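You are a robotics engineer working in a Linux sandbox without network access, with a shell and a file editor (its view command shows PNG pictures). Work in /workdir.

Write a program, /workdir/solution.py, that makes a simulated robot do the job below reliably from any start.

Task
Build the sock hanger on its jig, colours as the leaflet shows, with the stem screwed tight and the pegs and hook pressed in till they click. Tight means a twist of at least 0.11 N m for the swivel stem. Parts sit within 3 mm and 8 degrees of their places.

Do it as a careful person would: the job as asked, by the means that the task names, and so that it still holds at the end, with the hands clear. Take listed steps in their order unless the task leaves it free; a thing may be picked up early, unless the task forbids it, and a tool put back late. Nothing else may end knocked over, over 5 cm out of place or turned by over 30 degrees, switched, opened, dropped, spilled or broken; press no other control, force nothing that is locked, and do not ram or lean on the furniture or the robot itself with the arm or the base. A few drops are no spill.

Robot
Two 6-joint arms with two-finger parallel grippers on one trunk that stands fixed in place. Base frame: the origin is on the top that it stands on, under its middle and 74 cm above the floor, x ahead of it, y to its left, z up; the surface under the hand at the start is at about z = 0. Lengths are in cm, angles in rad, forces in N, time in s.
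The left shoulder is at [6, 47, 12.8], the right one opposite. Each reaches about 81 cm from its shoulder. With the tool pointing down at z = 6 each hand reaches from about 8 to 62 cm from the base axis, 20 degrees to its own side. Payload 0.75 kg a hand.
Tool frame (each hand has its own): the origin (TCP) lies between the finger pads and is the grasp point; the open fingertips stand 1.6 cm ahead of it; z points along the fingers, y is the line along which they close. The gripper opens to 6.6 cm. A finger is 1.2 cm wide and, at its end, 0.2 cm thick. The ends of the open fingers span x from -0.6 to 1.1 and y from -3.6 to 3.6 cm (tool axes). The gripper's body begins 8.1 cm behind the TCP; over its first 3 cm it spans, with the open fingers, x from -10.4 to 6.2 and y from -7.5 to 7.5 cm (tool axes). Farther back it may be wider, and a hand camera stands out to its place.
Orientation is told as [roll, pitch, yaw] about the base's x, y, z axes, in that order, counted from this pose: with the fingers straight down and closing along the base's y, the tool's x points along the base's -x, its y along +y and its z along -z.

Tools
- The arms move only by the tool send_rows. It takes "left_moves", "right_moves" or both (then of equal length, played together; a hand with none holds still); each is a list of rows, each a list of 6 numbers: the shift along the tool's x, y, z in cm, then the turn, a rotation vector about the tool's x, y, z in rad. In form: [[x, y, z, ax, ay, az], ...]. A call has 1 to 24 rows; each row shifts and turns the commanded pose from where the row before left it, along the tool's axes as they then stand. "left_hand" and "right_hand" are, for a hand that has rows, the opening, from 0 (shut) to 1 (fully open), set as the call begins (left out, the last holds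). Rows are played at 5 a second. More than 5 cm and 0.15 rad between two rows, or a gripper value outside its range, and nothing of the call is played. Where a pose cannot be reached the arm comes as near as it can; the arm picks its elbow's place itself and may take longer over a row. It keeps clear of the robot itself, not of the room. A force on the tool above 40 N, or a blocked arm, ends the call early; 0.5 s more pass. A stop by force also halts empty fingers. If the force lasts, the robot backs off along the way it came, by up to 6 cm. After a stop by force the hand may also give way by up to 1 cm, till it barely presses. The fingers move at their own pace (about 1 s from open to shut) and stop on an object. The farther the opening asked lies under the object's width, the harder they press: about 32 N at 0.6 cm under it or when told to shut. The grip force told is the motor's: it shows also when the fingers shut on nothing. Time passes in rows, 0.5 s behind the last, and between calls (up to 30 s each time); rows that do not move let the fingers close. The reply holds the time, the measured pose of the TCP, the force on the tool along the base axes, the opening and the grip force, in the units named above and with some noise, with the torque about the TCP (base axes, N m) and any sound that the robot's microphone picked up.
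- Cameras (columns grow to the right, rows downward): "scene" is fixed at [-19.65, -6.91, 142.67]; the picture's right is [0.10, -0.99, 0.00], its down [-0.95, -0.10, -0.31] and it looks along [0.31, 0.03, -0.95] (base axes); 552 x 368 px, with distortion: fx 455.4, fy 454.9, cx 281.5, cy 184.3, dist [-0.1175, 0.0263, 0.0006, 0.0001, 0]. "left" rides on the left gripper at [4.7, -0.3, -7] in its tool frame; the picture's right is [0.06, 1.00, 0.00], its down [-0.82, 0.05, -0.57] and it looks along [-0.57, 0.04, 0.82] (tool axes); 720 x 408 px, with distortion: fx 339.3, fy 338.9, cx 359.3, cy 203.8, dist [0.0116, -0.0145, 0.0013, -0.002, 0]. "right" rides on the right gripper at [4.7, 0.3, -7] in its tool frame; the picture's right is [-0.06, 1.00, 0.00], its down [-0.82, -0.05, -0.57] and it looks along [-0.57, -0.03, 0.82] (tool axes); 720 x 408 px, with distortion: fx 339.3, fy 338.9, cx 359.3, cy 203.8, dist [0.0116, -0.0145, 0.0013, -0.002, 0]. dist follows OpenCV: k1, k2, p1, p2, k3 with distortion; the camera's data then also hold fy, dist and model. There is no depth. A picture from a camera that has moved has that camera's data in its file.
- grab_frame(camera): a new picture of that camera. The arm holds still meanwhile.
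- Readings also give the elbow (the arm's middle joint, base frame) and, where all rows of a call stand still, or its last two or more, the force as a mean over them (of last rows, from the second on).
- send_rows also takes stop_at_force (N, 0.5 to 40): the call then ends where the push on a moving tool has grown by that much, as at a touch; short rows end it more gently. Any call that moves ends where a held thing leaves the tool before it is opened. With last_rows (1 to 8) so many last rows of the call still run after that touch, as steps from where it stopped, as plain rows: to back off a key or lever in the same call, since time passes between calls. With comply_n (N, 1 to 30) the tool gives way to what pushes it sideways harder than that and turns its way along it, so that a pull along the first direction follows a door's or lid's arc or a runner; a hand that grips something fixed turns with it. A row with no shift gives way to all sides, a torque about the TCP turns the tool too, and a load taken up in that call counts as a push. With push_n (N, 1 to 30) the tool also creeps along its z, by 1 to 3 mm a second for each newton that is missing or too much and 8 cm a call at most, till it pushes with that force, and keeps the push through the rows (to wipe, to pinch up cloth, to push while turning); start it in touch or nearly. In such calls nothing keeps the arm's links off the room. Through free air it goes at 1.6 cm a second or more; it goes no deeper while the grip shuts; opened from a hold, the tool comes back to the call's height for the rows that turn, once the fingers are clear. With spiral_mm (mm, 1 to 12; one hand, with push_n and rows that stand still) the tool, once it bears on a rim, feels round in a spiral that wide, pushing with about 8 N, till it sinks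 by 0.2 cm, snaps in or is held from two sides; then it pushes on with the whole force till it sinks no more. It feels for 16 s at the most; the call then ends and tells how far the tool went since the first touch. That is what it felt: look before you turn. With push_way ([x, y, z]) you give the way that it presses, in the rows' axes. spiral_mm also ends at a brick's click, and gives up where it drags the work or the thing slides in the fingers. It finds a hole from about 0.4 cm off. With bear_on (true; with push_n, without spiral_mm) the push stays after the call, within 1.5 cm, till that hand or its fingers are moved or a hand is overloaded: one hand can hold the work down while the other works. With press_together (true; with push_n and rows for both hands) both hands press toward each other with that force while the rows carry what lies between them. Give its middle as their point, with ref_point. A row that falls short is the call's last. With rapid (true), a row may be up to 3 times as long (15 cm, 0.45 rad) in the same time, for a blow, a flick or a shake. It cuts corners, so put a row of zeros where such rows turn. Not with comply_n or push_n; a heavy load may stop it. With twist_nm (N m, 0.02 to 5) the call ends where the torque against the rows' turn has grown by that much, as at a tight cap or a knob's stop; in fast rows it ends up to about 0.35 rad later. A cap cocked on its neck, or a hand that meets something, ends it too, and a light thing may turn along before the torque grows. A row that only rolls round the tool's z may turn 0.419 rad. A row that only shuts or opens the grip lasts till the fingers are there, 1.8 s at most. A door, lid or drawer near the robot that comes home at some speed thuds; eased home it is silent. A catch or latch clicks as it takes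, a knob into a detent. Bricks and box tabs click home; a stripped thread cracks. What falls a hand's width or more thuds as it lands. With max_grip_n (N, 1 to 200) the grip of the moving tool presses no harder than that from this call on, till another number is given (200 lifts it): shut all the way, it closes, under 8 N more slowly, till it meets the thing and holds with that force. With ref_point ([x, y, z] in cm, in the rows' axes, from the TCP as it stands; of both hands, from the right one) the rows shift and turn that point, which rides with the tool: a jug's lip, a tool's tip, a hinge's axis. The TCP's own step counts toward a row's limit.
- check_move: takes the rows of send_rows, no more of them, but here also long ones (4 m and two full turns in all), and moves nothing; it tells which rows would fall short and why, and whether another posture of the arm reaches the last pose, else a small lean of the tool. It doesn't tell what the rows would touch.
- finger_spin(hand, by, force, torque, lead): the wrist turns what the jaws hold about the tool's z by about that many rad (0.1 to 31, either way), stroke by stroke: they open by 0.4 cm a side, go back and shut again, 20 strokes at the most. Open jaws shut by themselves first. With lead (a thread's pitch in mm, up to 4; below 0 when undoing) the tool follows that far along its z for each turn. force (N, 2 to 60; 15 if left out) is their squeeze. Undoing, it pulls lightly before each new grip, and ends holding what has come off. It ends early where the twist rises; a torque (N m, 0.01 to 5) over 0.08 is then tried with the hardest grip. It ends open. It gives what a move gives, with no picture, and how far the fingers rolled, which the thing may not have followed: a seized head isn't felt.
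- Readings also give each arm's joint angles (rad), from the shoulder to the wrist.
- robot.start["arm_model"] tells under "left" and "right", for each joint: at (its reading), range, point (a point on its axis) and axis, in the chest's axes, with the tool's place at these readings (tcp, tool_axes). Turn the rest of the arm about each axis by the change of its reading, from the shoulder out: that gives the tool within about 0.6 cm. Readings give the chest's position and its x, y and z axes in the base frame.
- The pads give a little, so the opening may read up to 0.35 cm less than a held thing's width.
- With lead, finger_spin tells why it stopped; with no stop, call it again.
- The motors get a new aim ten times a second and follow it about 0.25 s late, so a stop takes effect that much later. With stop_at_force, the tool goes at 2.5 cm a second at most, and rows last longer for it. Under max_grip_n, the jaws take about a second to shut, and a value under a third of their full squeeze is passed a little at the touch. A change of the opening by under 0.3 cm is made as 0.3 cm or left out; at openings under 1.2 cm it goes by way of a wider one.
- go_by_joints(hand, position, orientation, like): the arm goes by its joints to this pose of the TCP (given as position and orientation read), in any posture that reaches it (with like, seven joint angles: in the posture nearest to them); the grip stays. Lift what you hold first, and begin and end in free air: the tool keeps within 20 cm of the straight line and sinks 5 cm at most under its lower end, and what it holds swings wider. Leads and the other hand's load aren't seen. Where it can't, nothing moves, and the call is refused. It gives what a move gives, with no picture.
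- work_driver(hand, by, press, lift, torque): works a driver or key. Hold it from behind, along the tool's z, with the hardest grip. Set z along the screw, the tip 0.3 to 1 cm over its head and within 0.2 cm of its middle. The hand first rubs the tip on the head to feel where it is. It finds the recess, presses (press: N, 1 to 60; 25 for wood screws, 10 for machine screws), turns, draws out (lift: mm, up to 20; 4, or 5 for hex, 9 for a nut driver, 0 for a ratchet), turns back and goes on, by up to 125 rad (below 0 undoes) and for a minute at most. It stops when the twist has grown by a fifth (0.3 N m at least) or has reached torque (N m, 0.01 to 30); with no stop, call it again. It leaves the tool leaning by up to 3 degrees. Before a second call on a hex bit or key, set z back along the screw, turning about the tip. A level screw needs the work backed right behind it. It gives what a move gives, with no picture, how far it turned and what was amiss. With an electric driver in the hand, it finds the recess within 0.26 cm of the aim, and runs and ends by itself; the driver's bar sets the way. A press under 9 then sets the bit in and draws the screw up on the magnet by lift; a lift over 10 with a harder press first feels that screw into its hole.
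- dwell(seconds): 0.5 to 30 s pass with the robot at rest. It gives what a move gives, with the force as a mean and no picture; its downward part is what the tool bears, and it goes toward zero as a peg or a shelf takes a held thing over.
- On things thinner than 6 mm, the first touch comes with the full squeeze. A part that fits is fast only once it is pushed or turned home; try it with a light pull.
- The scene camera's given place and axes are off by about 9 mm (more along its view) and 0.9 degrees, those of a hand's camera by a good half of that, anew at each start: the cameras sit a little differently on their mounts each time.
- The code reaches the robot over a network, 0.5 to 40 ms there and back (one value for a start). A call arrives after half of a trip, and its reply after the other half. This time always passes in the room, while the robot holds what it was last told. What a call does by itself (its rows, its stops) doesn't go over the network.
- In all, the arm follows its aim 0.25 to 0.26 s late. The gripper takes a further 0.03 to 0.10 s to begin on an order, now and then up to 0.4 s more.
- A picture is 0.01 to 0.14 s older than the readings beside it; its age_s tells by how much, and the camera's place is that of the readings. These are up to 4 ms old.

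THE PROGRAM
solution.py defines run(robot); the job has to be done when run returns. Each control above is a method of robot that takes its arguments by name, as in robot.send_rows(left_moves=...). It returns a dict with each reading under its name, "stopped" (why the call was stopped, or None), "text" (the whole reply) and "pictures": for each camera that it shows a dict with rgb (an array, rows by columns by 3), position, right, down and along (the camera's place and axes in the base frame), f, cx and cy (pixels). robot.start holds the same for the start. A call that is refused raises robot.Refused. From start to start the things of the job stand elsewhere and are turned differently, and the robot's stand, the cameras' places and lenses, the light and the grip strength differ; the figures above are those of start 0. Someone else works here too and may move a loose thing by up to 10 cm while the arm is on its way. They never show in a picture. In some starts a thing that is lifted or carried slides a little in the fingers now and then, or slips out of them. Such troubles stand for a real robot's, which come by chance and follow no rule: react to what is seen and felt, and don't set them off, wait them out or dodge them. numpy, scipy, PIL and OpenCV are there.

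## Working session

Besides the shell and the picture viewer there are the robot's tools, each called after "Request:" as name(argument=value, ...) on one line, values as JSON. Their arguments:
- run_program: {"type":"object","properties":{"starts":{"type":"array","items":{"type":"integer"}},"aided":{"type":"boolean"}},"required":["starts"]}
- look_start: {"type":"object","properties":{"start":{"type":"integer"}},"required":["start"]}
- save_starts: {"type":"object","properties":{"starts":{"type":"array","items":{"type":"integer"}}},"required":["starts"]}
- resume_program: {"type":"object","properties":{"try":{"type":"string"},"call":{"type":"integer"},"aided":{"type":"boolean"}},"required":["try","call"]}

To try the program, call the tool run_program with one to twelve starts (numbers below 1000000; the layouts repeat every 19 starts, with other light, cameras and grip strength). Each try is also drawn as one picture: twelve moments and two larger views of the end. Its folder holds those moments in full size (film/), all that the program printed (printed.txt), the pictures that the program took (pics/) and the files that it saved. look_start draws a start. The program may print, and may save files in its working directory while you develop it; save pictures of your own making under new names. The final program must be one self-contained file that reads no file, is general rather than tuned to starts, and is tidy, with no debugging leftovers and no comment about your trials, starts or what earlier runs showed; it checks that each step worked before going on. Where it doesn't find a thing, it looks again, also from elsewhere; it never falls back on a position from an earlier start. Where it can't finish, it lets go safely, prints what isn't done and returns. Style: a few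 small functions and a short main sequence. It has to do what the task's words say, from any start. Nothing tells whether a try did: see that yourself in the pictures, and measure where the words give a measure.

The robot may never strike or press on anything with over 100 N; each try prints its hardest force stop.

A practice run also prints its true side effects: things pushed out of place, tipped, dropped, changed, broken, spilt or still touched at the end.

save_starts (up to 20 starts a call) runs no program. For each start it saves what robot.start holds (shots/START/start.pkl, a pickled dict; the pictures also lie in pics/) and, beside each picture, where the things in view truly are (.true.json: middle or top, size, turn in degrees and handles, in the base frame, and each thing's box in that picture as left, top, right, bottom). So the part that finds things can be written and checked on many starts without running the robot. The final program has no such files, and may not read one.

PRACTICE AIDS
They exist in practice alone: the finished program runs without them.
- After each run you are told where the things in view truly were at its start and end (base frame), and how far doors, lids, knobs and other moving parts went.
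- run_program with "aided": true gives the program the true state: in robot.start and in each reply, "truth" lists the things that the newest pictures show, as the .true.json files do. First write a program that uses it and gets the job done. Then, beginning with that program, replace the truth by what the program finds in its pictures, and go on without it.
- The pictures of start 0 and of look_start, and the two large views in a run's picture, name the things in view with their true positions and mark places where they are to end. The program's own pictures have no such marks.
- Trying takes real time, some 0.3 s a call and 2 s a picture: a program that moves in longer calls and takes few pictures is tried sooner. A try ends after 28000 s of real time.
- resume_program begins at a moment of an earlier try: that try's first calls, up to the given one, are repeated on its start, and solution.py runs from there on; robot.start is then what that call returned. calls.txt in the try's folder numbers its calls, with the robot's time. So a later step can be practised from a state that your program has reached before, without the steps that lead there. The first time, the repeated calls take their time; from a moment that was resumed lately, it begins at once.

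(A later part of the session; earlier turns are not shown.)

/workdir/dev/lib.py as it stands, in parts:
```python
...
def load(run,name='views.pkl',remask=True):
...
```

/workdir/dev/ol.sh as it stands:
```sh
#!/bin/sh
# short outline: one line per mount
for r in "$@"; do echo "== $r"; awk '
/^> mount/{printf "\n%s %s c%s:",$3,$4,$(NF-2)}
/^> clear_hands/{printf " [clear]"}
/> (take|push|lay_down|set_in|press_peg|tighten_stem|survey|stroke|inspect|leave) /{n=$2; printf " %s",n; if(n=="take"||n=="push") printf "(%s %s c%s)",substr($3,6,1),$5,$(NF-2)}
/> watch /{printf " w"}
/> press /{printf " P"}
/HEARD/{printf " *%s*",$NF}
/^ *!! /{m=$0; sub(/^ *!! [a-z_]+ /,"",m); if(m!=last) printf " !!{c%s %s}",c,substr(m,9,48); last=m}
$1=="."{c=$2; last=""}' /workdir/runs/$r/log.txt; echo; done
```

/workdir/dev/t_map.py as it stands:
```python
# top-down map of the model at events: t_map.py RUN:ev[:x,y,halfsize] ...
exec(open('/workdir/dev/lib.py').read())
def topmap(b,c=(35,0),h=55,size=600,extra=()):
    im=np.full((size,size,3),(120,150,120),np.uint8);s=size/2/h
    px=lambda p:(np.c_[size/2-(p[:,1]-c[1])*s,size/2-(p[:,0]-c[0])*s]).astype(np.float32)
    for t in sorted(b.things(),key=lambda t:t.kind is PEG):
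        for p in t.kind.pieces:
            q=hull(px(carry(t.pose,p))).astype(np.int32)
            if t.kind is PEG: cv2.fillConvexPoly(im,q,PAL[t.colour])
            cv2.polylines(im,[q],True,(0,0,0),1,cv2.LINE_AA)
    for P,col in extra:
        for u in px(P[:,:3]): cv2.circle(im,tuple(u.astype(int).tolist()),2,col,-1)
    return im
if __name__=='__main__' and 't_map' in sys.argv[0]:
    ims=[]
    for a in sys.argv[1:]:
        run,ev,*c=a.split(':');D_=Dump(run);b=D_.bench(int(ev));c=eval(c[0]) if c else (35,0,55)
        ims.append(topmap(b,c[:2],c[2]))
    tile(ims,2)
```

Request:
run_program(starts=[31,32,33,34,35,36,37,46,49,38], aided=true)

```text
start 31: the program ran to its end; ended at 2391 s after 1196 calls; force stops 0; side effects: none; picture: runs/040_start31/film.png
truly, at the start (base frame, cm): hanging peg middle [30.0, 33.2, 0.8], turned 8.0 degrees; hanging peg middle [32.5, -39.2, 1.0], turned 57.0 degrees; hanging peg middle [47.1, 16.7, 0.8], turned 15.0 degrees; hanging peg middle [32.6, -21.7, 0.8], turned 23.0 degrees; hanging peg middle [50.5, -29.2, 0.8], turned -105.0 degrees; hanging peg middle [53.3, 12.2, 0.8], turned -66.0 degrees; hanging peg middle [43.8, -22.7, 0.8], turned -58.0 degrees; hanging peg middle [35.0, 18.7, 0.8], turned 176.0 degrees; hanging peg middle [54.3, 20.9, 0.8], turned -117.0 degrees; hanging peg middle [16.5, -29.2, 0.8], turned 115.0 degrees; hanging peg middle [40.7, -40.4, 0.8], turned -9.0 degrees; swivel stem middle [49.6, 24.5, 10.5], turned -96.0 degrees; swivel hook middle [42.8, -32.0, 12.1], turned -90.0 degrees; hanger ring middle [36.0, -5.0, 8.9], turned -90.0 degrees; peg stand middle [34.5, -32.0, 4.3], turned -90.0 degrees; peg stand middle [41.3, 25.4, 4.3], turned -96.0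 degrees
truly, at the end (base frame, cm): hanging peg middle [35.9, -16.5, 6.0], turned 163.0 degrees; hanging peg middle [35.9, 6.5, 6.0], turned -170.0 degrees; hanging peg middle [47.4, -5.0, 6.1], turned -18.0 degrees; hanging peg middle [24.4, -5.0, 6.0], turned -72.0 degrees; hanging peg middle [27.9, 3.2, 6.0], turned -67.0 degrees; hanging peg middle [44.1, 3.1, 6.1], turned 164.0 degrees; hanging peg middle [27.8, -13.1, 6.0], turned 169.0 degrees; hanging peg middle [44.1, -13.2, 6.0], turned 164.0 degrees; hanging peg middle [40.2, -9.3, 6.1], turned 168.0 degrees; hanging peg middle [40.3, -0.8, 6.1], turned -101.0 degrees; hanging peg middle [31.8, -0.8, 6.0], turned 74.0 degrees; hanging peg middle [31.7, -9.3, 6.0], turned -31.0 degrees; swivel stem middle [35.9, -5.0, 11.9], turned 147.0 degrees; swivel hook middle [35.9, -5.0, 18.5], turned -80.0 degrees; peg stand middle [34.3, -32.0, 4.3], turned -90.0 degrees; peg stand middle [41.1, 25.3, 4.3], turned -96.0 degrees
Trouble: the white peg cannot be brought to its seat as it is held
Trouble: the part was not found
The hanger is built.
calls 1196 pics 209 real 2368 cpu 319

start 32: the program ran to its end; ended at 2129 s after 1127 calls; force stops 0; side effects: none; picture: runs/040_start32/film.png
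truly, at the start (base frame, cm): hanging peg middle [20.0, 26.0, 0.8], turned -97.0 degrees; hanging peg middle [20.1, -6.9, 0.8], turned 62.0 degrees; hanging peg middle [28.1, 40.6, 0.8], turned 10.0 degrees; hanging peg middle [18.4, -19.5, 0.8], turned 82.0 degrees; hanging peg middle [20.2, -24.0, 0.8], turned 72.0 degrees; hanging peg middle [50.3, 27.4, 0.8], turned -113.0 degrees; hanging peg middle [47.3, -10.0, 0.8], turned 106.0 degrees; hanging peg middle [23.7, 43.1, 0.8], turned -15.0 degrees; hanging peg middle [47.2, 37.2, 0.8], turned 134.0 degrees; hanging peg middle [47.8, -33.8, 0.8], turned 44.0 degrees; hanging peg middle [19.1, 32.8, 0.8], turned -15.0 degrees; hanging peg middle [52.2, -18.8, 0.8], turned 92.0 degrees; swivel stem middle [42.8, 32.0, 10.5], turned -90.0 degrees; swivel hook middle [44.2, -27.7, 12.1], turned -105.0 degrees; hanger ring middle [36.0, 5.0, 8.9], turned -90.0 degrees; peg stand middle [36.1, -25.6, 4.3], turned -105.0 degrees
truly, at the end (base frame, cm): hanging peg middle [24.4, 4.9, 6.0], turned 97.0 degrees; hanging peg middle [47.5, 4.9, 6.1], turned -98.0 degrees; hanging peg middle [35.9, -6.5, 6.0], turned 169.0 degrees; hanging peg middle [36.0, 16.4, 6.0], turned -107.0 degrees; hanging peg middle [44.1, -3.1, 6.0], turned 180.0 degrees; hanging peg middle [44.1, 13.0, 6.1], turned -161.0 degrees; hanging peg middle [27.8, 13.0, 6.0], turned -137.0 degrees; hanging peg middle [27.8, -3.2, 6.0], turned 87.0 degrees; hanging peg middle [31.8, 0.7, 6.0], turned 79.0 degrees; hanging peg middle [40.2, 0.5, 6.1], turned 174.0 degrees; hanging peg middle [31.7, 9.2, 6.0], turned 105.0 degrees; hanging peg middle [40.2, 9.2, 6.0], turned -164.0 degrees; swivel stem middle [35.9, 4.9, 11.9], turned -129.0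 degrees; swivel hook middle [35.9, 4.9, 18.5], turned -119.0 degrees; peg stand middle [34.4, 32.1, 4.3], turned -90.0 degrees; peg stand middle [35.9, -25.6, 4.3], turned -105.0 degrees
Trouble: the looks at the red peg do not agree
Trouble: stopped in row 7 (right hand): the force on the tool changed by as much as was asked; the commanded pose now lies on the row's line, as far along as the tool got
Trouble: the looks at the red peg do not agree
Trouble: the looks at the red peg do not agree
The hanger is built.
calls 1127 pics 231 real 2090 cpu 224

start 33: the program ran to its end; ended at 2055 s after 1094 calls; force stops 0; side effects: none; picture: runs/040_start33/film.png
truly, at the start (base frame, cm): hanging peg middle [36.9, 22.2, 0.9], turned -1.0 degrees; hanging peg middle [39.1, -33.8, 0.8], turned -65.0 degrees; hanging peg middle [52.1, 22.7, 0.8], turned 2.0 degrees; hanging peg middle [44.0, -11.1, 0.8], turned -5.0 degrees; hanging peg middle [18.5, -17.9, 0.8], turned 95.0 degrees; hanging peg middle [17.9, 35.8, 0.8], turned 116.0 degrees; hanging peg middle [50.7, -22.3, 0.8], turned -84.0 degrees; hanging peg middle [48.1, 32.7, 0.8], turned -82.0 degrees; hanging peg middle [43.2, 41.2, 0.8], turned -39.0 degrees; hanging peg middle [13.7, -15.1, 0.9], turned -145.0 degrees; hanging peg middle [17.4, 22.1, 0.8], turned -135.0 degrees; swivel stem middle [42.8, 32.0, 10.5], turned -90.0 degrees; swivel hook middle [39.9, -20.7, 12.1], turned -88.0 degrees; hanger ring middle [36.0, 5.0, 8.9], turned -90.0 degrees; peg stand middle [34.5, 32.0, 4.3], turned -90.0 degrees; peg stand middle [31.6, -21.0, 4.3], turned -88.0 degrees
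truly, at the end (base frame, cm): hanging peg middle [24.6, 5.0, 6.0], turned 99.0 degrees; hanging peg middle [36.0, 16.5, 6.0], turned -129.0 degrees; hanging peg middle [47.6, 4.9, 6.1], turned 69.0 degrees; hanging peg middle [36.0, -6.5, 6.0], turned -38.0 degrees; hanging peg middle [27.9, -3.2, 6.0], turned -80.0 degrees; hanging peg middle [27.9, 13.1, 6.0], turned 79.0 degrees; hanging peg middle [44.1, 13.0, 6.1], turned -158.0 degrees; hanging peg middle [44.1, -3.0, 6.0], turned -174.0 degrees; hanging peg middle [31.7, 9.2, 6.0], turned 170.0 degrees; hanging peg middle [40.3, 0.7, 6.1], turned -81.0 degrees; hanging peg middle [40.2, 9.3, 6.0], turned 176.0 degrees; hanging peg middle [31.7, 0.7, 6.0], turned -81.0 degrees; swivel stem middle [36.0, 5.0, 11.9], turned -119.0 degrees; swivel hook middle [36.0, 5.0, 18.5], turned -120.0 degrees; peg stand middle [34.4, 32.1, 4.3], turned -90.0 degrees; peg stand middle [31.5, -20.5, 4.3], turned -86.0 degrees
Trouble: stopped in row 4 (right hand): the force on the tool changed by as much as was asked; the commanded pose now lies on the row's line, as far along as the tool got
Trouble: stopped in row 5 (left hand): the held thing left the tool; the commanded pose is now the measured one
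The hanger is built.
calls 1094 pics 209 real 2028 cpu 214

start 34: the program ran to its end; ended at 1677 s after 1107 calls; force stops 0; side effects: none; picture: runs/040_start34/film.png
truly, at the start (base frame, cm): hanging peg middle [55.8, 21.9, 0.8], turned -106.0 degrees; hanging peg middle [42.6, -20.0, 0.8], turned 54.0 degrees; hanging peg middle [17.7, 29.7, 0.8], turned 113.0 degrees; hanging peg middle [20.5, -28.4, 0.8], turned 109.0 degrees; hanging peg middle [18.5, -39.4, 0.8], turned -80.0 degrees; hanging peg middle [22.6, 12.6, 0.8], turned 135.0 degrees; hanging peg middle [35.3, -40.5, 0.8], turned 33.0 degrees; hanging peg middle [51.4, 32.3, 0.8], turned 118.0 degrees; hanging peg middle [44.9, 30.1, 1.0], turned 155.0 degrees; hanging peg middle [17.5, -20.8, 0.8], turned -55.0 degrees; hanging peg middle [18.1, 13.3, 0.8], turned -104.0 degrees; hanging peg middle [38.6, -41.9, 0.8], turned 18.0 degrees; swivel stem middle [49.8, 23.9, 10.5], turned -73.0 degrees; swivel hook middle [42.8, -32.0, 12.1], turned -90.0 degrees; hanger ring middle [36.0, -5.0, 8.9], turned -90.0 degrees; peg stand middle [34.5, -32.0, 4.3], turned -90.0 degrees
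truly, at the end (base frame, cm): hanging peg middle [55.8, 21.9, 0.8], turned -106.0 degrees; hanging peg middle [42.6, -20.0, 0.8], turned 54.0 degrees; hanging peg middle [17.7, 29.7, 0.8], turned 113.0 degrees; hanging peg middle [20.5, -28.4, 0.8], turned 109.0 degrees; hanging peg middle [18.5, -39.4, 0.8], turned -80.0 degrees; hanging peg middle [22.5, 12.6, 0.8], turned 135.0 degrees; hanging peg middle [35.3, -40.5, 0.8], turned 33.0 degrees; hanging peg middle [51.4, 32.3, 0.8], turned 118.0 degrees; hanging peg middle [44.9, 30.1, 1.0], turned 155.0 degrees; hanging peg middle [40.4, -0.7, 6.0], turned -81.0 degrees; hanging peg middle [31.8, -0.7, 6.0], turned 153.0 degrees; hanging peg middle [31.9, -9.1, 6.0], turned 147.0 degrees; swivel stem middle [49.8, 23.9, 10.5], turned -73.0 degrees; swivel hook middle [42.8, -32.0, 12.1], turned -90.0 degrees; peg stand middle [34.5, -32.0, 4.3], turned -90.0 degrees; peg stand middle [41.9, 21.4, 4.3], turned -73.0 degrees
Trouble: the part was not found
Trouble: the part was not found
Trouble: the part was not found
Trouble: the part was not found
Trouble: the part was not found
Trouble: the part was not found
Trouble: the part was not found
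Trouble: the part was not found
Not done (given up after 8 tries): red peg, white peg, white peg, white peg, white peg, yellow peg, yellow peg, yellow peg, yellow peg, black stem, blue hook
calls 1107 pics 452 real 1654 cpu 255

start 35: the program ran to its end; ended at 1909 s after 1099 calls; force stops 0; side effects: none; picture: runs/040_start35/film.png
truly, at the start (base frame, cm): hanging peg middle [38.2, 44.4, 0.9], turned -167.0 degrees; hanging peg middle [48.6, -34.7, 0.9], turned -107.0 degrees; hanging peg middle [31.8, 23.4, 0.8], turned -14.0 degrees; hanging peg middle [37.5, -11.4, 0.8], turned 143.0 degrees; hanging peg middle [21.1, -24.2, 0.8], turned -94.0 degrees; hanging peg middle [53.3, 31.9, 0.8], turned -147.0 degrees; hanging peg middle [25.8, 34.5, 0.9], turned -4.0 degrees; hanging peg middle [31.8, 47.7, 0.8], turned 105.0 degrees; hanging peg middle [19.5, -30.6, 0.8], turned -4.0 degrees; hanging peg middle [27.7, 45.0, 0.8], turned 9.0 degrees; hanging peg middle [26.4, -30.9, 0.8], turned 151.0 degrees; swivel stem middle [48.0, 34.2, 10.5], turned -102.0 degrees; swivel hook middle [52.6, -25.7, 12.1], turned -98.0 degrees; hanger ring middle [36.0, 5.0, 8.9], turned -90.0 degrees; peg stand middle [39.8, 35.8, 4.3], turned -102.0 degrees; peg stand middle [44.3, -24.6, 4.3], turned -98.0 degrees
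truly, at the end (base frame, cm): hanging peg middle [36.1, -6.4, 6.0], turned 170.0 degrees; hanging peg middle [24.6, 5.1, 6.0], turned -65.0 degrees; hanging peg middle [47.7, 5.0, 6.0], turned 100.0 degrees; hanging peg middle [36.1, 16.5, 6.1], turned -120.0 degrees; hanging peg middle [44.2, 13.2, 6.0], turned -126.0 degrees; hanging peg middle [28.0, -3.0, 6.0], turned 158.0 degrees; hanging peg middle [57.1, -22.5, 0.9], turned -150.0 degrees; hanging peg middle [28.0, 13.2, 6.0], turned 77.0 degrees; hanging peg middle [40.3, 0.8, 6.1], turned 78.0 degrees; hanging peg middle [31.8, 9.3, 6.0], turned -89.0 degrees; hanging peg middle [31.9, 0.8, 6.0], turned 100.0 degrees; hanging peg middle [40.3, 9.3, 6.1], turned -169.0 degrees; swivel stem middle [47.9, 34.1, 10.5], turned -101.0 degrees; swivel hook middle [52.2, -25.0, 12.1], turned -96.0 degrees; peg stand middle [39.8, 35.8, 4.3], turned -101.0 degrees; peg stand middle [44.0, -24.0, 4.3], turned -96.0 degrees
Trouble: the blue hook is not where it was
Trouble: the part cannot be reached
Trouble: the part cannot be reached
Trouble: the part cannot be reached
Trouble: the part cannot be reached
Trouble: the part cannot be reached
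Trouble: the part cannot be reached
Trouble: the part was not found
Not done (given up after 8 tries): yellow peg, black stem, blue hook
calls 1099 pics 294 real 1822 cpu 219

start 36: the program ran to its end; ended at 2877 s after 1752 calls; force stops 0; side effects: none; picture: runs/040_start36/film.png
truly, at the start (base frame, cm): hanging peg middle [37.1, 24.8, 0.8], turned 7.0 degrees; hanging peg middle [13.8, -18.3, 0.8], turned -126.0 degrees; hanging peg middle [47.7, 38.4, 0.8], turned 94.0 degrees; hanging peg middle [16.4, -20.7, 0.8], turned 65.0 degrees; hanging peg middle [28.2, -27.0, 1.0], turned 60.0 degrees; hanging peg middle [33.7, 39.3, 1.1], turned -126.0 degrees; hanging peg middle [20.6, 25.9, 0.8], turned -58.0 degrees; hanging peg middle [42.5, 24.4, 1.0], turned -166.0 degrees; hanging peg middle [17.5, -29.1, 0.8], turned 132.0 degrees; hanging peg middle [21.8, 38.7, 0.8], turned 12.0 degrees; hanging peg middle [47.0, -30.9, 0.8], turned -166.0 degrees; swivel stem middle [42.8, 32.0, 10.5], turned -90.0 degrees; swivel hook middle [37.7, -21.1, 12.1], turned -90.0 degrees; hanger ring middle [36.0, 5.0, 8.9], turned -90.0 degrees; peg stand middle [29.4, -21.1, 4.3], turned -90.0 degrees; peg stand middle [34.5, 32.0, 4.3], turned -90.0 degrees
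truly, at the end (base frame, cm): hanging peg middle [36.0, -6.5, 6.0], turned 99.0 degrees; hanging peg middle [47.7, 5.0, 6.1], turned -90.0 degrees; hanging peg middle [24.6, 5.0, 6.0], turned 168.0 degrees; hanging peg middle [36.1, 16.5, 6.0], turned -121.0 degrees; hanging peg middle [44.2, 13.1, 6.1], turned -110.0 degrees; hanging peg middle [27.9, -3.2, 6.1], turned -171.0 degrees; hanging peg middle [28.0, 13.1, 6.0], turned 101.0 degrees; hanging peg middle [31.8, 9.2, 6.0], turned 163.0 degrees; hanging peg middle [40.3, 9.4, 6.1], turned -173.0 degrees; hanging peg middle [40.4, 0.8, 6.0], turned 83.0 degrees; hanging peg middle [31.8, 0.8, 6.0], turned -70.0 degrees; swivel stem middle [42.8, 34.3, 10.5], turned -94.0 degrees; swivel hook middle [37.7, -21.1, 12.1], turned -90.0 degrees; peg stand middle [34.6, 34.8, 4.3], turned -93.0 degrees; peg stand middle [29.4, -21.1, 4.3], turned -90.0 degrees
Trouble: the looks at the white peg do not agree
Trouble: the part was not found
Trouble: the part was not found
Trouble: the part was not found
Trouble: the part was not found
Trouble: the part was not found
Trouble: the part was not found
Trouble: the part was not found
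Trouble: the part was not found
Not done (given up after 8 tries): yellow peg, black stem, blue hook
calls 1752 pics 572 real 2715 cpu 409

start 37: the program ran to its end; ended at 1641 s after 822 calls; force stops 0; side effects: none; picture: runs/040_start37/film.png
truly, at the start (base frame, cm): hanging peg middle [35.0, 26.5, 1.0], turned -44.0 degrees; hanging peg middle [29.5, -43.4, 0.8], turned 174.0 degrees; hanging peg middle [43.3, 31.2, 0.8], turned -101.0 degrees; hanging peg middle [38.0, -22.1, 0.8], turned 104.0 degrees; hanging peg middle [20.6, -30.5, 0.8], turned -102.0 degrees; hanging peg middle [29.8, 12.4, 1.0], turned -33.0 degrees; hanging peg middle [51.4, -28.9, 0.8], turned -21.0 degrees; hanging peg middle [16.8, 13.9, 0.8], turned 88.0 degrees; hanging peg middle [19.4, 18.9, 0.8], turned 100.0 degrees; hanging peg middle [19.8, -19.5, 0.8], turned -110.0 degrees; hanging peg middle [52.0, 12.5, 0.8], turned -59.0 degrees; hanging peg middle [23.9, -41.3, 0.9], turned -101.0 degrees; swivel stem middle [42.6, 18.5, 10.5], turned -94.0 degrees; swivel hook middle [42.8, -32.0, 12.1], turned -90.0 degrees; hanger ring middle [36.0, -5.0, 8.9], turned -90.0 degrees; peg stand middle [34.3, 19.1, 4.3], turned -94.0 degrees
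truly, at the end (base frame, cm): hanging peg middle [24.5, -5.0, 6.0], turned 108.0 degrees; hanging peg middle [36.1, 6.5, 6.1], turned -86.0 degrees; hanging peg middle [47.6, -5.1, 6.0], turned 100.0 degrees; hanging peg middle [35.9, -16.5, 6.0], turned -102.0 degrees; hanging peg middle [27.9, -13.1, 6.1], turned -98.0 degrees; hanging peg middle [44.0, -13.2, 6.0], turned 81.0 degrees; hanging peg middle [27.9, 3.1, 6.0], turned -169.0 degrees; hanging peg middle [44.1, 3.1, 6.0], turned 70.0 degrees; hanging peg middle [31.6, -9.2, 6.0], turned 80.0 degrees; hanging peg middle [40.4, -0.8, 6.1], turned -80.0 degrees; hanging peg middle [31.8, -0.8, 6.0], turned 162.0 degrees; hanging peg middle [40.2, -9.2, 6.0], turned 163.0 degrees; swivel stem middle [36.0, -5.0, 11.9], turned -114.0 degrees; swivel hook middle [36.0, -5.0, 18.5], turned -80.0 degrees; peg stand middle [34.4, -32.0, 4.3], turned -90.0 degrees; peg stand middle [34.5, 21.7, 4.3], turned -96.0 degrees
The hanger is built.
calls 822 pics 130 real 1648 cpu 150

start 46: the program ran to its end; ended at 1789 s after 911 calls; force stops 0; side effects: none; picture: runs/040_start46/film.png
truly, at the start (base frame, cm): hanging peg middle [26.9, 24.2, 1.0], turned 64.0 degrees; hanging peg middle [24.0, -14.6, 0.8], turned 0.0 degrees; hanging peg middle [49.6, 32.3, 0.8], turned 150.0 degrees; hanging peg middle [17.0, -15.7, 0.8], turned -112.0 degrees; hanging peg middle [54.1, -7.4, 1.0], turned 46.0 degrees; hanging peg middle [18.5, 38.4, 0.8], turned -109.0 degrees; hanging peg middle [50.7, -4.5, 0.9], turned -159.0 degrees; hanging peg middle [26.5, 39.4, 0.8], turned 0.0 degrees; hanging peg middle [19.1, 20.7, 0.8], turned -97.0 degrees; hanging peg middle [38.8, -34.5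, 0.8], turned -125.0 degrees; hanging peg middle [21.2, 30.9, 0.8], turned 90.0 degrees; hanging peg middle [29.8, -11.7, 0.8], turned 5.0 degrees; swivel stem middle [42.8, 32.0, 10.5], turned -90.0 degrees; swivel hook middle [53.9, -16.5, 12.1], turned -85.0 degrees; hanger ring middle [36.0, 5.0, 8.9], turned -90.0 degrees; peg stand middle [45.6, -17.2, 4.3], turned -85.0 degrees
truly, at the end (base frame, cm): hanging peg middle [47.6, 5.0, 6.1], turned 89.0 degrees; hanging peg middle [36.0, 16.6, 6.0], turned -163.0 degrees; hanging peg middle [36.0, -6.4, 6.1], turned 168.0 degrees; hanging peg middle [24.5, 5.1, 6.0], turned -70.0 degrees; hanging peg middle [44.2, -3.1, 6.1], turned -108.0 degrees; hanging peg middle [44.1, 13.2, 6.1], turned 87.0 degrees; hanging peg middle [27.9, 13.2, 6.0], turned -163.0 degrees; hanging peg middle [27.8, -3.1, 6.1], turned 89.0 degrees; hanging peg middle [31.8, 9.2, 6.1], turned 162.0 degrees; hanging peg middle [40.4, 9.3, 6.1], turned -88.0 degrees; hanging peg middle [40.4, 0.8, 6.1], turned 92.0 degrees; hanging peg middle [32.0, 0.8, 6.1], turned -98.0 degrees; swivel stem middle [36.0, 5.1, 11.9], turned -123.0 degrees; swivel hook middle [36.0, 5.0, 18.5], turned -38.0 degrees; peg stand middle [34.5, 31.9, 4.3], turned -89.0 degrees; peg stand middle [46.3, -19.7, 4.3], turned -79.0 degrees
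The hanger is built.
calls 911 pics 142 real 1834 cpu 215

start 49: the program ran to its end; ended at 1917 s after 999 calls; force stops 0; side effects: none; picture: runs/040_start49/film.png
truly, at the start (base frame, cm): hanging peg middle [16.3, 17.1, 0.8], turned -93.0 degrees; hanging peg middle [35.4, -12.4, 0.9], turned 97.0 degrees; hanging peg middle [29.0, 41.5, 0.8], turned -179.0 degrees; hanging peg middle [47.4, -29.1, 0.9], turned 120.0 degrees; hanging peg middle [45.0, -13.0, 0.8], turned -40.0 degrees; hanging peg middle [39.2, 20.6, 0.8], turned -45.0 degrees; hanging peg middle [39.8, -34.0, 0.8], turned -90.0 degrees; hanging peg middle [51.3, 33.3, 0.8], turned 132.0 degrees; hanging peg middle [27.4, -30.3, 0.9], turned -69.0 degrees; hanging peg middle [49.2, -24.3, 0.9], turned 124.0 degrees; swivel stem middle [39.5, 32.2, 10.5], turned -94.0 degrees; swivel hook middle [42.8, -22.0, 12.1], turned -90.0 degrees; hanger ring middle [36.0, 5.0, 8.9], turned -90.0 degrees; peg stand middle [34.5, -22.0, 4.3], turned -90.0 degrees; peg stand middle [31.2, 32.8, 4.3], turned -94.0 degrees; leaflet middle [60.6, 4.0, 13.3], turned -90.0 degrees
truly, at the end (base frame, cm): hanging peg middle [47.6, 4.9, 6.1], turned 89.0 degrees; hanging peg middle [24.4, 4.9, 6.0], turned -90.0 degrees; hanging peg middle [35.9, 16.4, 6.1], turned 87.0 degrees; hanging peg middle [35.9, -6.6, 6.0], turned -161.0 degrees; hanging peg middle [44.0, 13.1, 6.0], turned -103.0 degrees; hanging peg middle [44.1, -3.1, 6.0], turned 169.0 degrees; hanging peg middle [27.8, 13.1, 6.0], turned -72.0 degrees; hanging peg middle [27.8, -3.2, 6.0], turned 155.0 degrees; hanging peg middle [31.7, 0.7, 6.0], turned 80.0 degrees; hanging peg middle [31.7, 9.2,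 6.1], turned 106.0 degrees; hanging peg middle [40.2, 0.7, 6.0], turned 121.0 degrees; hanging peg middle [40.2, 9.2, 6.0], turned 165.0 degrees; swivel stem middle [35.9, 4.9, 11.9], turned -123.0 degrees; swivel hook middle [35.9, 4.9, 18.5], turned -120.0 degrees; peg stand middle [31.0, 32.3, 4.3], turned -92.0 degrees; peg stand middle [34.4, -22.0, 4.3], turned -90.0 degrees
Trouble: the part was not found
The hanger is built.
calls 999 pics 177 real 1882 cpu 182

start 38: the program ran to its end; ended at 1960 s after 1006 calls; force stops 0; side effects: none; picture: runs/040_start38/film.png
truly, at the start (base frame, cm): hanging peg middle [43.4, 34.9, 0.8], turned -92.0 degrees; hanging peg middle [13.0, -24.4, 0.8], turned -22.0 degrees; hanging peg middle [12.9, 23.8, 0.8], turned -103.0 degrees; hanging peg middle [21.0, -35.3, 0.8], turned 23.0 degrees; hanging peg middle [31.4, -16.2, 0.9], turned -49.0 degrees; hanging peg middle [39.8, 18.0, 0.8], turned 131.0 degrees; hanging peg middle [42.5, -25.7, 0.8], turned 87.0 degrees; hanging peg middle [43.9, 30.4, 0.8], turned -122.0 degrees; hanging peg middle [26.2, 35.1, 0.8], turned -19.0 degrees; hanging peg middle [38.6, -16.4, 0.8], turned -126.0 degrees; hanging peg middle [36.3, 16.3, 0.9], turned -56.0 degrees; hanging peg middle [14.0, -12.8, 0.8], turned -29.0 degrees; swivel stem middle [38.7, 28.0, 10.5], turned -88.0 degrees; swivel hook middle [37.8, -27.0, 12.1], turned -90.0 degrees; hanger ring middle [31.0, 0.0, 8.9], turned -90.0 degrees; peg stand middle [29.5, -27.0, 4.3], turned -90.0 degrees
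truly, at the end (base frame, cm): hanging peg middle [42.5, -0.1, 6.1], turned 74.0 degrees; hanging peg middle [31.0, 11.4, 6.1], turned -120.0 degrees; hanging peg middle [19.4, -0.1, 6.1], turned 79.0 degrees; hanging peg middle [30.9, -11.6, 6.0], turned -165.0 degrees; hanging peg middle [39.1, -8.2, 6.0], turned -175.0 degrees; hanging peg middle [22.9, 8.1, 6.0], turned 51.0 degrees; hanging peg middle [22.8, -8.1, 6.0], turned -170.0 degrees; hanging peg middle [39.1, 8.1, 6.0], turned -171.0 degrees; hanging peg middle [35.2, -4.3, 6.1], turned 85.0 degrees; hanging peg middle [35.2, 4.1, 6.0], turned 11.0 degrees; hanging peg middle [26.8, -4.3, 6.0], turned 82.0 degrees; hanging peg middle [26.7, 4.2, 6.0], turned -89.0 degrees; swivel stem middle [30.9, -0.1, 11.9], turned -120.0 degrees; swivel hook middle [30.9, -0.1, 18.5], turned -79.0 degrees; peg stand middle [29.4, -29.6, 4.3], turned -89.0 degrees; peg stand middle [30.2, 27.7, 4.3], turned -87.0 degrees
Trouble: stopped in row 5 (right hand): the held thing left the tool; the commanded pose is now the measured one
Trouble: the looks at the yellow peg do not agree
The hanger is built.
calls 1006 pics 187 real 2000 cpu 247
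```

```bash
cd /workdir; sh dev/ol.sh 040_start34 040_start35 040_start36 | cut -c1-420; cat dev/t_see.py; cat dev/t_s5.py
```

```text
== 040_start34
 survey
red peg(4.2,4.2) c165: take(r 0.80 c168) set_in w w leave press_peg P *snap*
red peg(-4.2,4.2) c204: take(l 0.80 c211) set_in w w leave press_peg P *snap*
red peg(-4.2,-4.2) c245: take(r 0.80 c249) lay_down take(r 0.80 c269) set_in w w leave press_peg P *snap*
red peg(4.2,-4.2) c298: !!{c298 'the part was not found')} [clear]
red peg(4.2,-4.2) c301: inspect survey !!{c412 'the part was not found')} [clear]
red peg(4.2,-4.2) c416: inspect survey !!{c527 'the part was not found')} [clear]
red peg(4.2,-4.2) c531: inspect survey !!{c642 'the part was not found')} [clear]
red peg(4.2,-4.2) c646: inspect survey !!{c757 'the part was not found')} [clear]
red peg(4.2,-4.2) c762: inspect survey !!{c873 'the part was not found')} [clear]
red peg(4.2,-4.2) c877: inspect survey !!{c988 'the part was not found')} [clear]
red peg(4.2,-4.2) c992: inspect survey !!{c1103 'the part was not found')} [clear]
== 040_start35
 survey
red peg(4.2,4.2) c166: take(r 0.80 c170) set_in w w leave press_peg P *snap*
red peg(-4.2,4.2) c202: take(r 0.80 c207) set_in w w leave press_peg P *snap*
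red peg(-4.2,-4.2) c240: take(l 0.75 c243) lay_down take(l 0.80 c261) set_in w w leave press_peg P *snap*
red peg(4.2,-4.2) c300: take(l 0.80 c303) lay_down take(l 0.80 c319) set_in w w leave press_peg P *snap*
white peg(11.5,0.0) c354: take(l 0.80 c357) set_in w w w w w w w leave press_peg P *snap*
white peg(0.0,11.5) c429: take(r 0.73 c433) set_in w w leave press_peg P *snap*
white peg(-11.5,0.0) c466: take(r 0.80 c470) lay_down take(r 0.80 c486) set_in w w leave press_peg P *snap*
white peg(-0.0,-11.5) c519: push(l 0.12 c522) take(l 0.80 c539) lay_down take(l 0.80 c555) set_in w w leave press_peg P *snap*
yellow peg(8.1,8.1) c593: take(r 0.80 c596) set_in w w leave press_peg P *snap*
yellow peg(-8.1,8.1) c629: take(l 0.80 c632) set_in w w leave press_peg P *snap*
yellow peg(-8.1,-8.1) c664: take(l 0.80 c668) set_in w w leave press_peg P *snap*
yellow peg(8.1,-8.1) c700: push(r 0.11 c704) push(r -0.17 c721) !!{c735 'the blue hook is not where it was')} [clear]
yellow peg(8.1,-8.1) c739: inspect survey !!{c788 'the part cannot be reached')} [clear]
yellow peg(8.1,-8.1) c790: inspect survey !!{c839 'the part cannot be reached')} [clear]
yellow peg(8.1,-8.1) c841: inspect survey !!{c890 'the part cannot be reached')} [clear]
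yellow peg(8.1,-8.1) c892: inspect survey !!{c941 'the part cannot be reached')} [clear]
yellow peg(8.1,-8.1) c943: inspect survey !!{c992 'the part cannot be reached')} [clear]
yellow peg(8.1,-8.1) c994: inspect survey !!{c1043 'the part cannot be reached')} [clear]
yellow peg(8.1,-8.1) c1045: inspect survey !!{c1095 'the part was not found')} [clear]
== 040_start36
 survey
red peg(4.2,4.2) c101: take(r 0.80 c104) set_in w w leave press_peg P *snap*
red peg(-4.2,4.2) c142: take(l 0.50 c145) set_in w w leave press_peg P *snap*
red peg(-4.2,-4.2) c174: take(r 0.80 c179) set_in w w leave press_peg P *snap*
red peg(4.2,-4.2) c217: take(l 0.69 c220) lay_down take(l 0.80 c236) set_in w w leave press_peg P *snap*
white peg(11.5,0.0) c271: take(r 0.80 c275) lay_down take(r 0.80 c293) set_in w w leave press_peg P *snap*
white peg(0.0,11.5) c338: take(r 0.80 c342) lay_down take(r 0.80 c360) set_in w w leave press_peg P *snap*
white peg(-11.5,0.0) c401: !!{c414 'the looks at the white peg do not agree')} [clear]
white peg(-11.5,0.0) c418: inspect survey push(l 0.80 c514) take(l 0.80 c533) lay_down take(l 0.80 c552) set_in w w leave press_peg P *snap*
white peg(-0.0,-11.5) c589: push(l 0.80 c592) survey take(l 0.55 c711) set_in w w leave press_peg P *snap*
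yellow peg(8.1,8.1) c750: take(r 0.46 c753) set_in w w leave press_peg P *snap*
yellow peg(-8.1,8.1) c786: take(l 0.80 c789) lay_down take(l 0.80 c807) set_in w w leave press_peg P *snap*
yellow peg(-8.1,-8.1) c838: push(r 0.74 c844) push(r 0.48 c861) push(r 0.19 c877) take(r 0.80 c893) lay_down take(r 0.80 c912) set_in w w leave press_peg P *snap*
yellow peg(8.1,-8.1) c944: !!{c944 'the part was not found')} [clear]
yellow peg(8.1,-8.1) c947: inspect survey !!{c1058 'the part was not found')} [clear]
yellow peg(8.1,-8.1) c1062: inspect survey !!{c1173 'the part was not found')} [clear]
yellow peg(8.1,-8.1) c1177: inspect survey !!{c1288 'the part was not found')} [clear]
yellow peg(8.1,-8.1) c1292: inspect survey !!{c1403 'the part was not found')} [clear]
yellow peg(8.1,-8.1) c1407: inspect survey !!{c1518 'the part was not found')} [clear]
yellow peg(8.1,-8.1) c1522: inspect survey !!{c1633 'the part was not found')} [clear]
yellow peg(8.1,-8.1) c1637: inspect survey !!{c1748 'the part was not found')} [clear]
# crops of all views since a given view showing a place: t_see.py RUN ev x y firstview lastview
exec(open('/workdir/dev/lib.py').read())
run,ev=sys.argv[1],int(sys.argv[2]);p=np.array([float(sys.argv[3]),float(sys.argv[4]),1]);D_=Dump(run);b=D_.bench(ev);ims=[]
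for n in range(int(sys.argv[5]),int(sys.argv[6])+1):
    v=D_.view(n);u=v.project(p[None])[0]
    if (u>10).all() and (u<np.array(v.size)-10).all() and v.clear[int(u[1]),int(u[0])] and norm(at(v.pose)-p)<48:
        s=norm(at(v.pose)-p)/339*18
        im=crop(v,p,draw(v,[t for t in b.loose]),(300,300),s);cv2.putText(im,str(n),(3,14),0,.5,(255,255,255));ims.append(im)
        T=[t for t in D_.true(v,'peg')];T=min(T,key=lambda t:norm(t-p)) if T else None
print(T,[at(t.pose@shift(0,0,-3.1)) for t in b.loose if t.kind is PEG and norm(at(t.pose)-p)<6])
tile(ims[:12],4)
# replay find_things on dumped surveys and compare with the truth: t_s5.py RUN...
exec(open('/workdir/dev/lib.py').read())
import os
if os.environ.get('P'): exec(open(os.environ['P']).read())
MID={'peg':-3.1,'stem':-.6,'hook':3.2,'stand':-3.1}
for run in sys.argv[1:]:
    D_=Dump(run);done=set()
    for e,E_ in enumerate(D_.ev):
        if E_['name']=='survey': first=E_['view']
        if E_['name']!='find_things' or first in done: continue
        done.add(first);b=D_.bench(e);V=[D_.view(n) for n in range(first,E_['view'])];t=time.time();miss=b.find_things(V)
        T={}
        for v in V:
            for x in v.truth: T[x['name'],tuple(np.round(np.array(x['centre'])/1.).tolist())]=(x['name'],carry(D_.W,np.array([x['centre']]))[0])
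        out=[]
        for th in b.loose:
            if th.kind is LEAFLET: continue
            c=at(th.pose@shift(0,0,MID[th.kind.name]));d=min([norm(p-c) for n,p in T.values() if n.endswith(th.kind.name)] or [99])
            if d>.6: out.append('%s %s off %.1f'%(th,c,d))
        lack=[(k.name,c) for k,c,n in WANTED if len(b.all(k,c))+sum((p.kind,p.colour)==(k,c) for p in b.placed.values())<n]
        print(run,e,'missing',lack,out,'stem %.2f'%b.all(STEM,'black')[0].match([D_.view(v.n) for v in V])[0] if b.all(STEM,'black') else '','%.1fs'%(time.time()-t))
```

```bash
cd /workdir; grep -A17 -m1 '^< survey' runs/040_start34/log.txt | cut -c1-120; OMP_NUM_THREADS=1 python dev/t_map.py 040_start34:4 040_start35:4 040_start36:4 040_start31:4
```

```text
< survey  
            black stem@[49.55 23.9  11.1 ][0. 0. 1.]
            blue hook@[ 42.61 -31.91   8.9 ][0. 0. 1.]
            wood stand@[ 34.33 -31.93   7.4 ][0. 0. 1.]
            wood stand@[41.73 21.54  7.4 ][0. 0. 1.]
            white leaflet@[ 64.3  -17.4   11.26][0.49 0.09 0.87]
            red peg@[ 35.7  -42.69   1.25][-0.95 -0.3   0.13]
            red peg@[18.67 16.37  1.25][0.24 0.96 0.13]
            red peg@[ 15.54 -18.25   1.25][-0.56  0.82  0.13]
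            yellow peg@[ 17.83 -36.4    1.25][-0.17  0.98  0.13]
            yellow peg@[ 32.74 -42.14   1.25][-0.82 -0.55  0.13]
            yellow peg@[52.8  29.63  1.25][ 0.5  -0.86  0.13]
            yellow peg@[24.75 10.64  1.25][ 0.7  -0.71  0.13]
            white peg@[ 40.66 -22.29   1.25][-0.59 -0.8   0.13]
            white peg@[ 21.1  -30.8    1.25][ 0.31 -0.94  0.13]
            white peg@[18.59 26.88  1.25][ 0.4  -0.91  0.13]
            white peg@[56.72 24.92  1.25][0.28 0.95 0.13] cpu 33.8
> read_leaflet  call 163 ev 5
```

View /workdir/runs/040_start34/film.png

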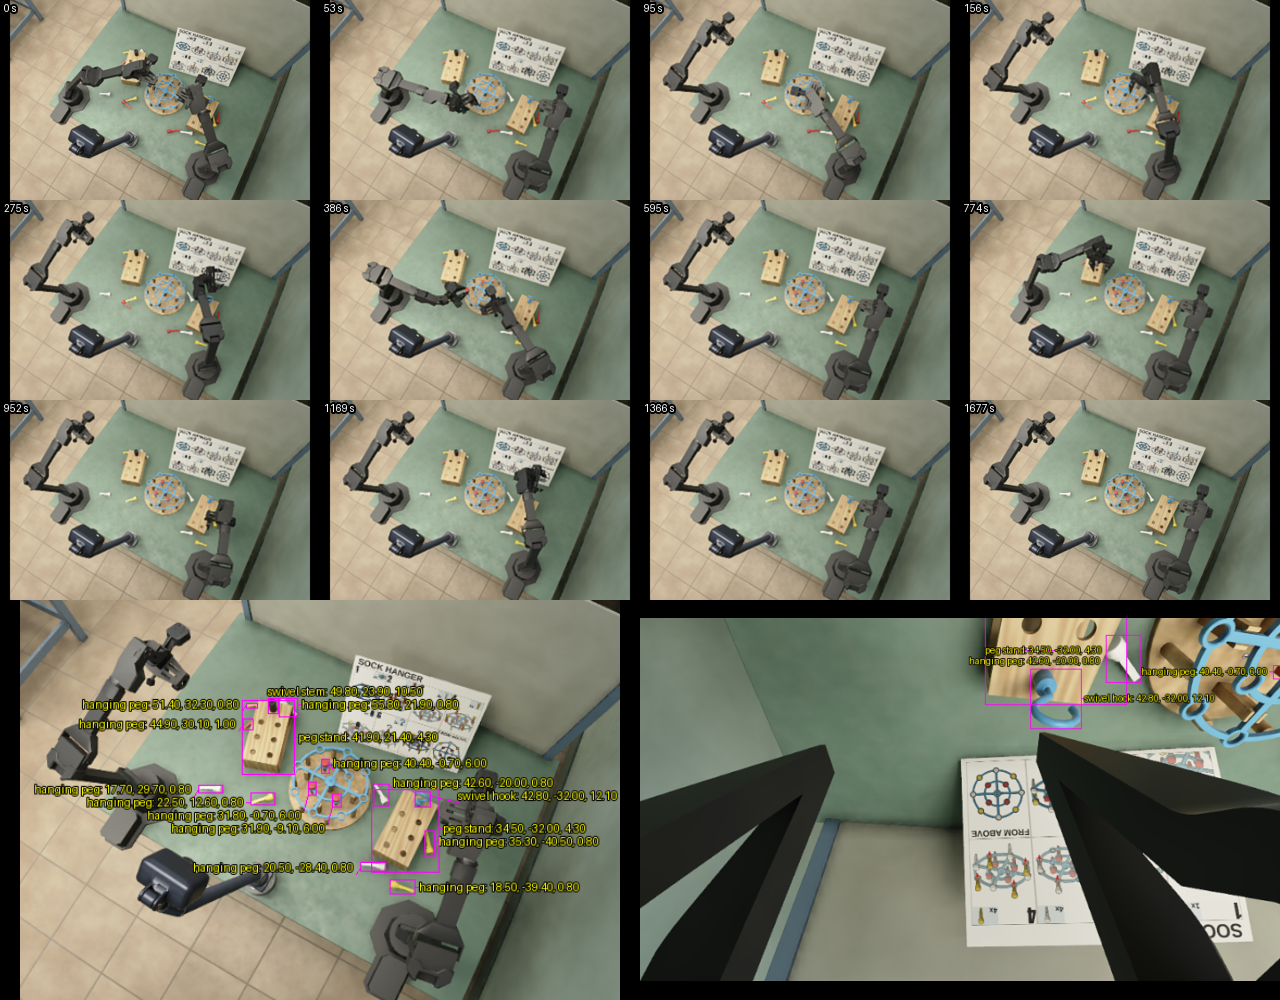

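```bash
cd /workdir; grep -n "find_things\|^ *> survey" runs/040_start34/log.txt | head -8 | cut -c1-140; grep -n "find_things\|^ *> survey" runs/040_start36/log.txt | head -24 | cut -c1-140;  grep -A17 -m1 '^< survey' runs/040_start36/log.txt | cut -c1-120; OMP_NUM_THREADS=1 python dev/t_see.py 040_start34 5 44.9 30.1 22 75
```

```text
58:> survey  call 56 ev 1
103: > find_things  [view23 view24 view25 view26 view27] call 100 ev 2
104: < find_things 1  cpu 9.1
146: > find_things  [view23 view24 view25 view26 view27] call 141 ev 3
147: < find_things 1  cpu 10.3
170: > find_things  [view23 view24 view25 view26 view27] call 163 ev 4
171: < find_things 1  cpu 9.5
493: > survey  call 306 ev 62
56:> survey  call 54 ev 1
102: > find_things  [view23 view24 view25 view26 view27] call 99 ev 2
103: < find_things 0  cpu 9.0
809: > survey  call 423 ev 125
854:  > find_things  [view80 view81 view82 view83 view84] call 467 ev 126
855:  < find_things 1  cpu 6.7
897:  > find_things  [view80 view81 view82 view83 view84] call 508 ev 127
898:  < find_things 0  cpu 5.5
1111:   > survey  call 600 ev 161
1155:    > find_things  [view130 view131 view132 view133 view134] call 643 ev 162
1156:    < find_things 1  cpu 4.3
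1198:    > find_things  [view130 view131 view132 view133 view134] call 684 ev 163
1199:    < find_things 1  cpu 5.4
1222:    > find_things  [view130 view131 view132 view133 view134] call 706 ev 164
1223:    < find_things 1  cpu 5.5
1762: > survey  call 952 ev 257
1807:  > find_things  [view210 view211 view212 view213 view214] call 996 ev 258
1808:  < find_things 1  cpu 3.2
1850:  > find_things  [view210 view211 view212 view213 view214] call 1037 ev 259
1851:  < find_things 1  cpu 3.8
1874:  > find_things  [view210 view211 view212 view213 view214] call 1059 ev 260
1875:  < find_things 1  cpu 3.8
1900: > survey  call 1067 ev 266
1945:  > find_things  [view262 view263 view264 view265 view266] call 1111 ev 267
< survey  
            black stem@[43.11 32.52 11.1 ][0. 0. 1.]
            blue hook@[ 38.68 -20.67   8.9 ][0. 0. 1.]
            wood stand@[34.77 32.42  7.4 ][0. 0. 1.]
            wood stand@[ 30.33 -20.83   7.4 ][0. 0. 1.]
            white leaflet@[66.85  0.07 11.26][0.49 0.09 0.87]
            red peg@[19.01 38.35  1.25][-0.97 -0.21  0.13]
            red peg@[ 51.06 -29.72   1.25][0.96 0.25 0.13]
            red peg@[ 20.51 -31.15   1.25][ 0.67 -0.73  0.13]
            red peg@[43.54 22.03  1.25][ 0.23 -0.97  0.13]
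            yellow peg@[ 42.63 -23.8    1.25][ 0.07 -0.99  0.13]
            yellow peg@[19.28 28.69  1.25][-0.53  0.84  0.13]
            yellow peg@[31.68 41.6   1.25][-0.75  0.65  0.13]
            yellow peg@[ 27.73 -29.26   1.25][-0.53 -0.84  0.13]
            white peg@[34.41 24.91  1.25][-0.98 -0.12  0.13]
            white peg@[ 15.95 -23.04   1.25][-0.43 -0.89  0.13]
            white peg@[ 16.28 -15.53   1.25][0.56 0.82 0.13]
            white peg@[48.08 35.95  1.25][ 0.05 -0.99  0.13] cpu 10.6
[44.7  30.21  1.  ] []
```

View /workdir/tmp/a.png

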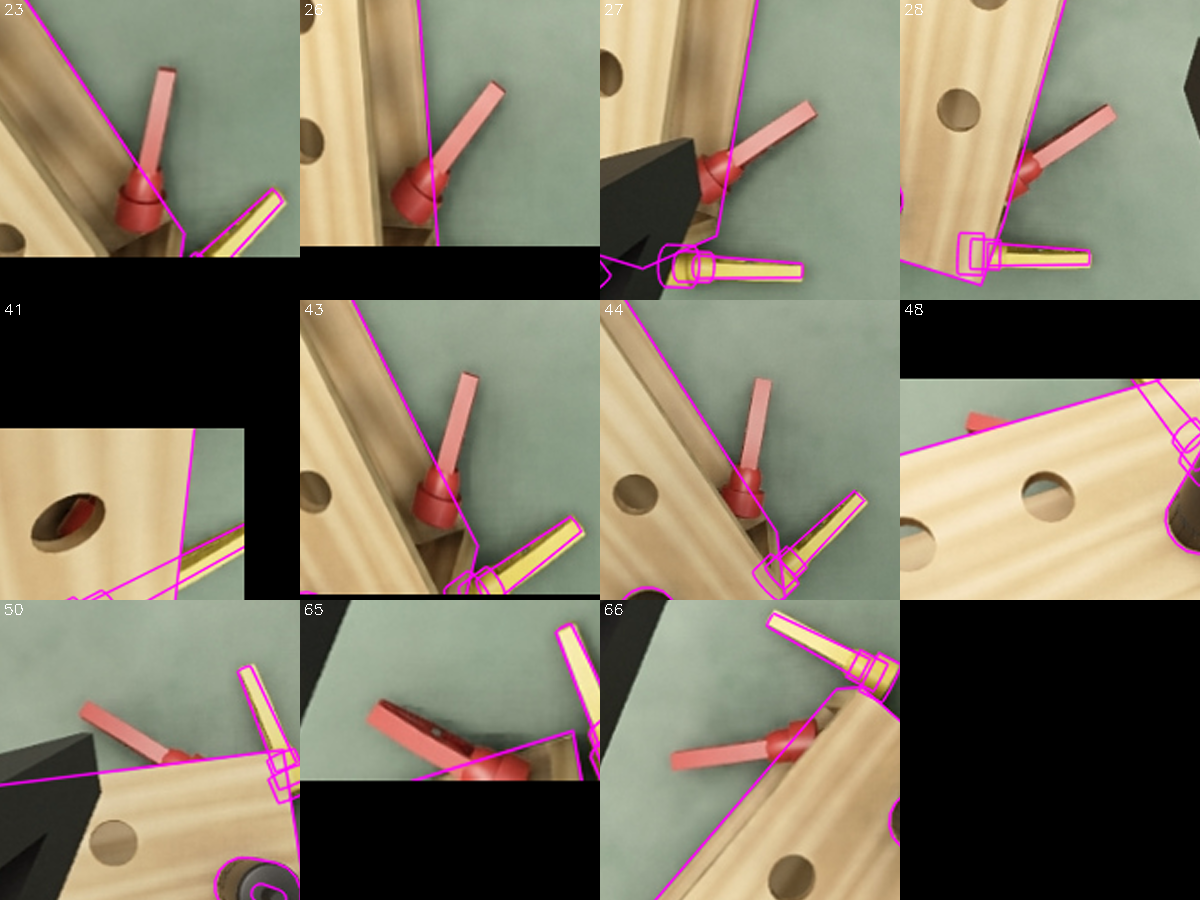

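```bash
cd /workdir; sh dev/ol.sh 040_start31 040_start49 040_start32 040_start33 040_start38 | grep -E '==|!!' | cut -c1-330; OMP_NUM_THREADS=1 python dev/t_map.py 040_start36:4 040_start36:260 040_start35:5 040_start35:-3; cp tmp/a.png tmp/b.png; python - <<'E'
import pickle,numpy as np
d=pickle.load(open('/workdir/runs/040_start36/dump.pkl','rb'))
T={}
for v in d['views'][210:260]:
    for t in v['truth']:
        if t['name'].endswith('peg') and t['centre'][2]<3: T[tuple(t['centre'])]=T.get(tuple(t['centre']),0)+1
print(T)
E
```

```text
== 040_start31
white peg(11.5,0.0) c504: take(l 0.80 c509) set_in w w !!{c533 'the white peg cannot be brought to its seat as } [clear] lay_down
white peg(-0.0,-11.5) c738: !!{c738 'the part was not found')} [clear]
== 040_start49
white peg(-0.0,-11.5) c578: !!{c578 'the part was not found')} [clear]
== 040_start32
red peg(4.2,-4.2) c250: !!{c265 'the looks at the red peg do not agree')} [clear]
red peg(4.2,-4.2) c269: inspect survey push(r 0.77 c321) !!{c327 "stopped in row 7 (right hand): the force on the} [clear]
red peg(4.2,-4.2) c330: inspect survey !!{c392 'the looks at the red peg do not agree')} [clear]
red peg(4.2,-4.2) c396: inspect survey !!{c459 'the looks at the red peg do not agree')} [clear]
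== 040_start33
yellow peg(-8.1,-8.1) c630: push(r 0.80 c636) !!{c642 "stopped in row 4 (right hand): the force on the} [clear]
yellow peg(8.1,-8.1) c809: push(l 0.80 c814) push(l 0.80 c830) take(l 0.80 c847) lay_down take(l 0.80 c867) !!{c875 'stopped in row 5 (left hand): the held thing le} [clear]
== 040_start38
red peg(4.2,4.2) c99: take(r 0.77 c102) !!{c111 'stopped in row 5 (right hand): the held thing l} [clear]
yellow peg(8.1,-8.1) c719: !!{c732 'the looks at the yellow peg do not agree')} [clear]
{(34.3, 39.9, 1.0): 33}
```

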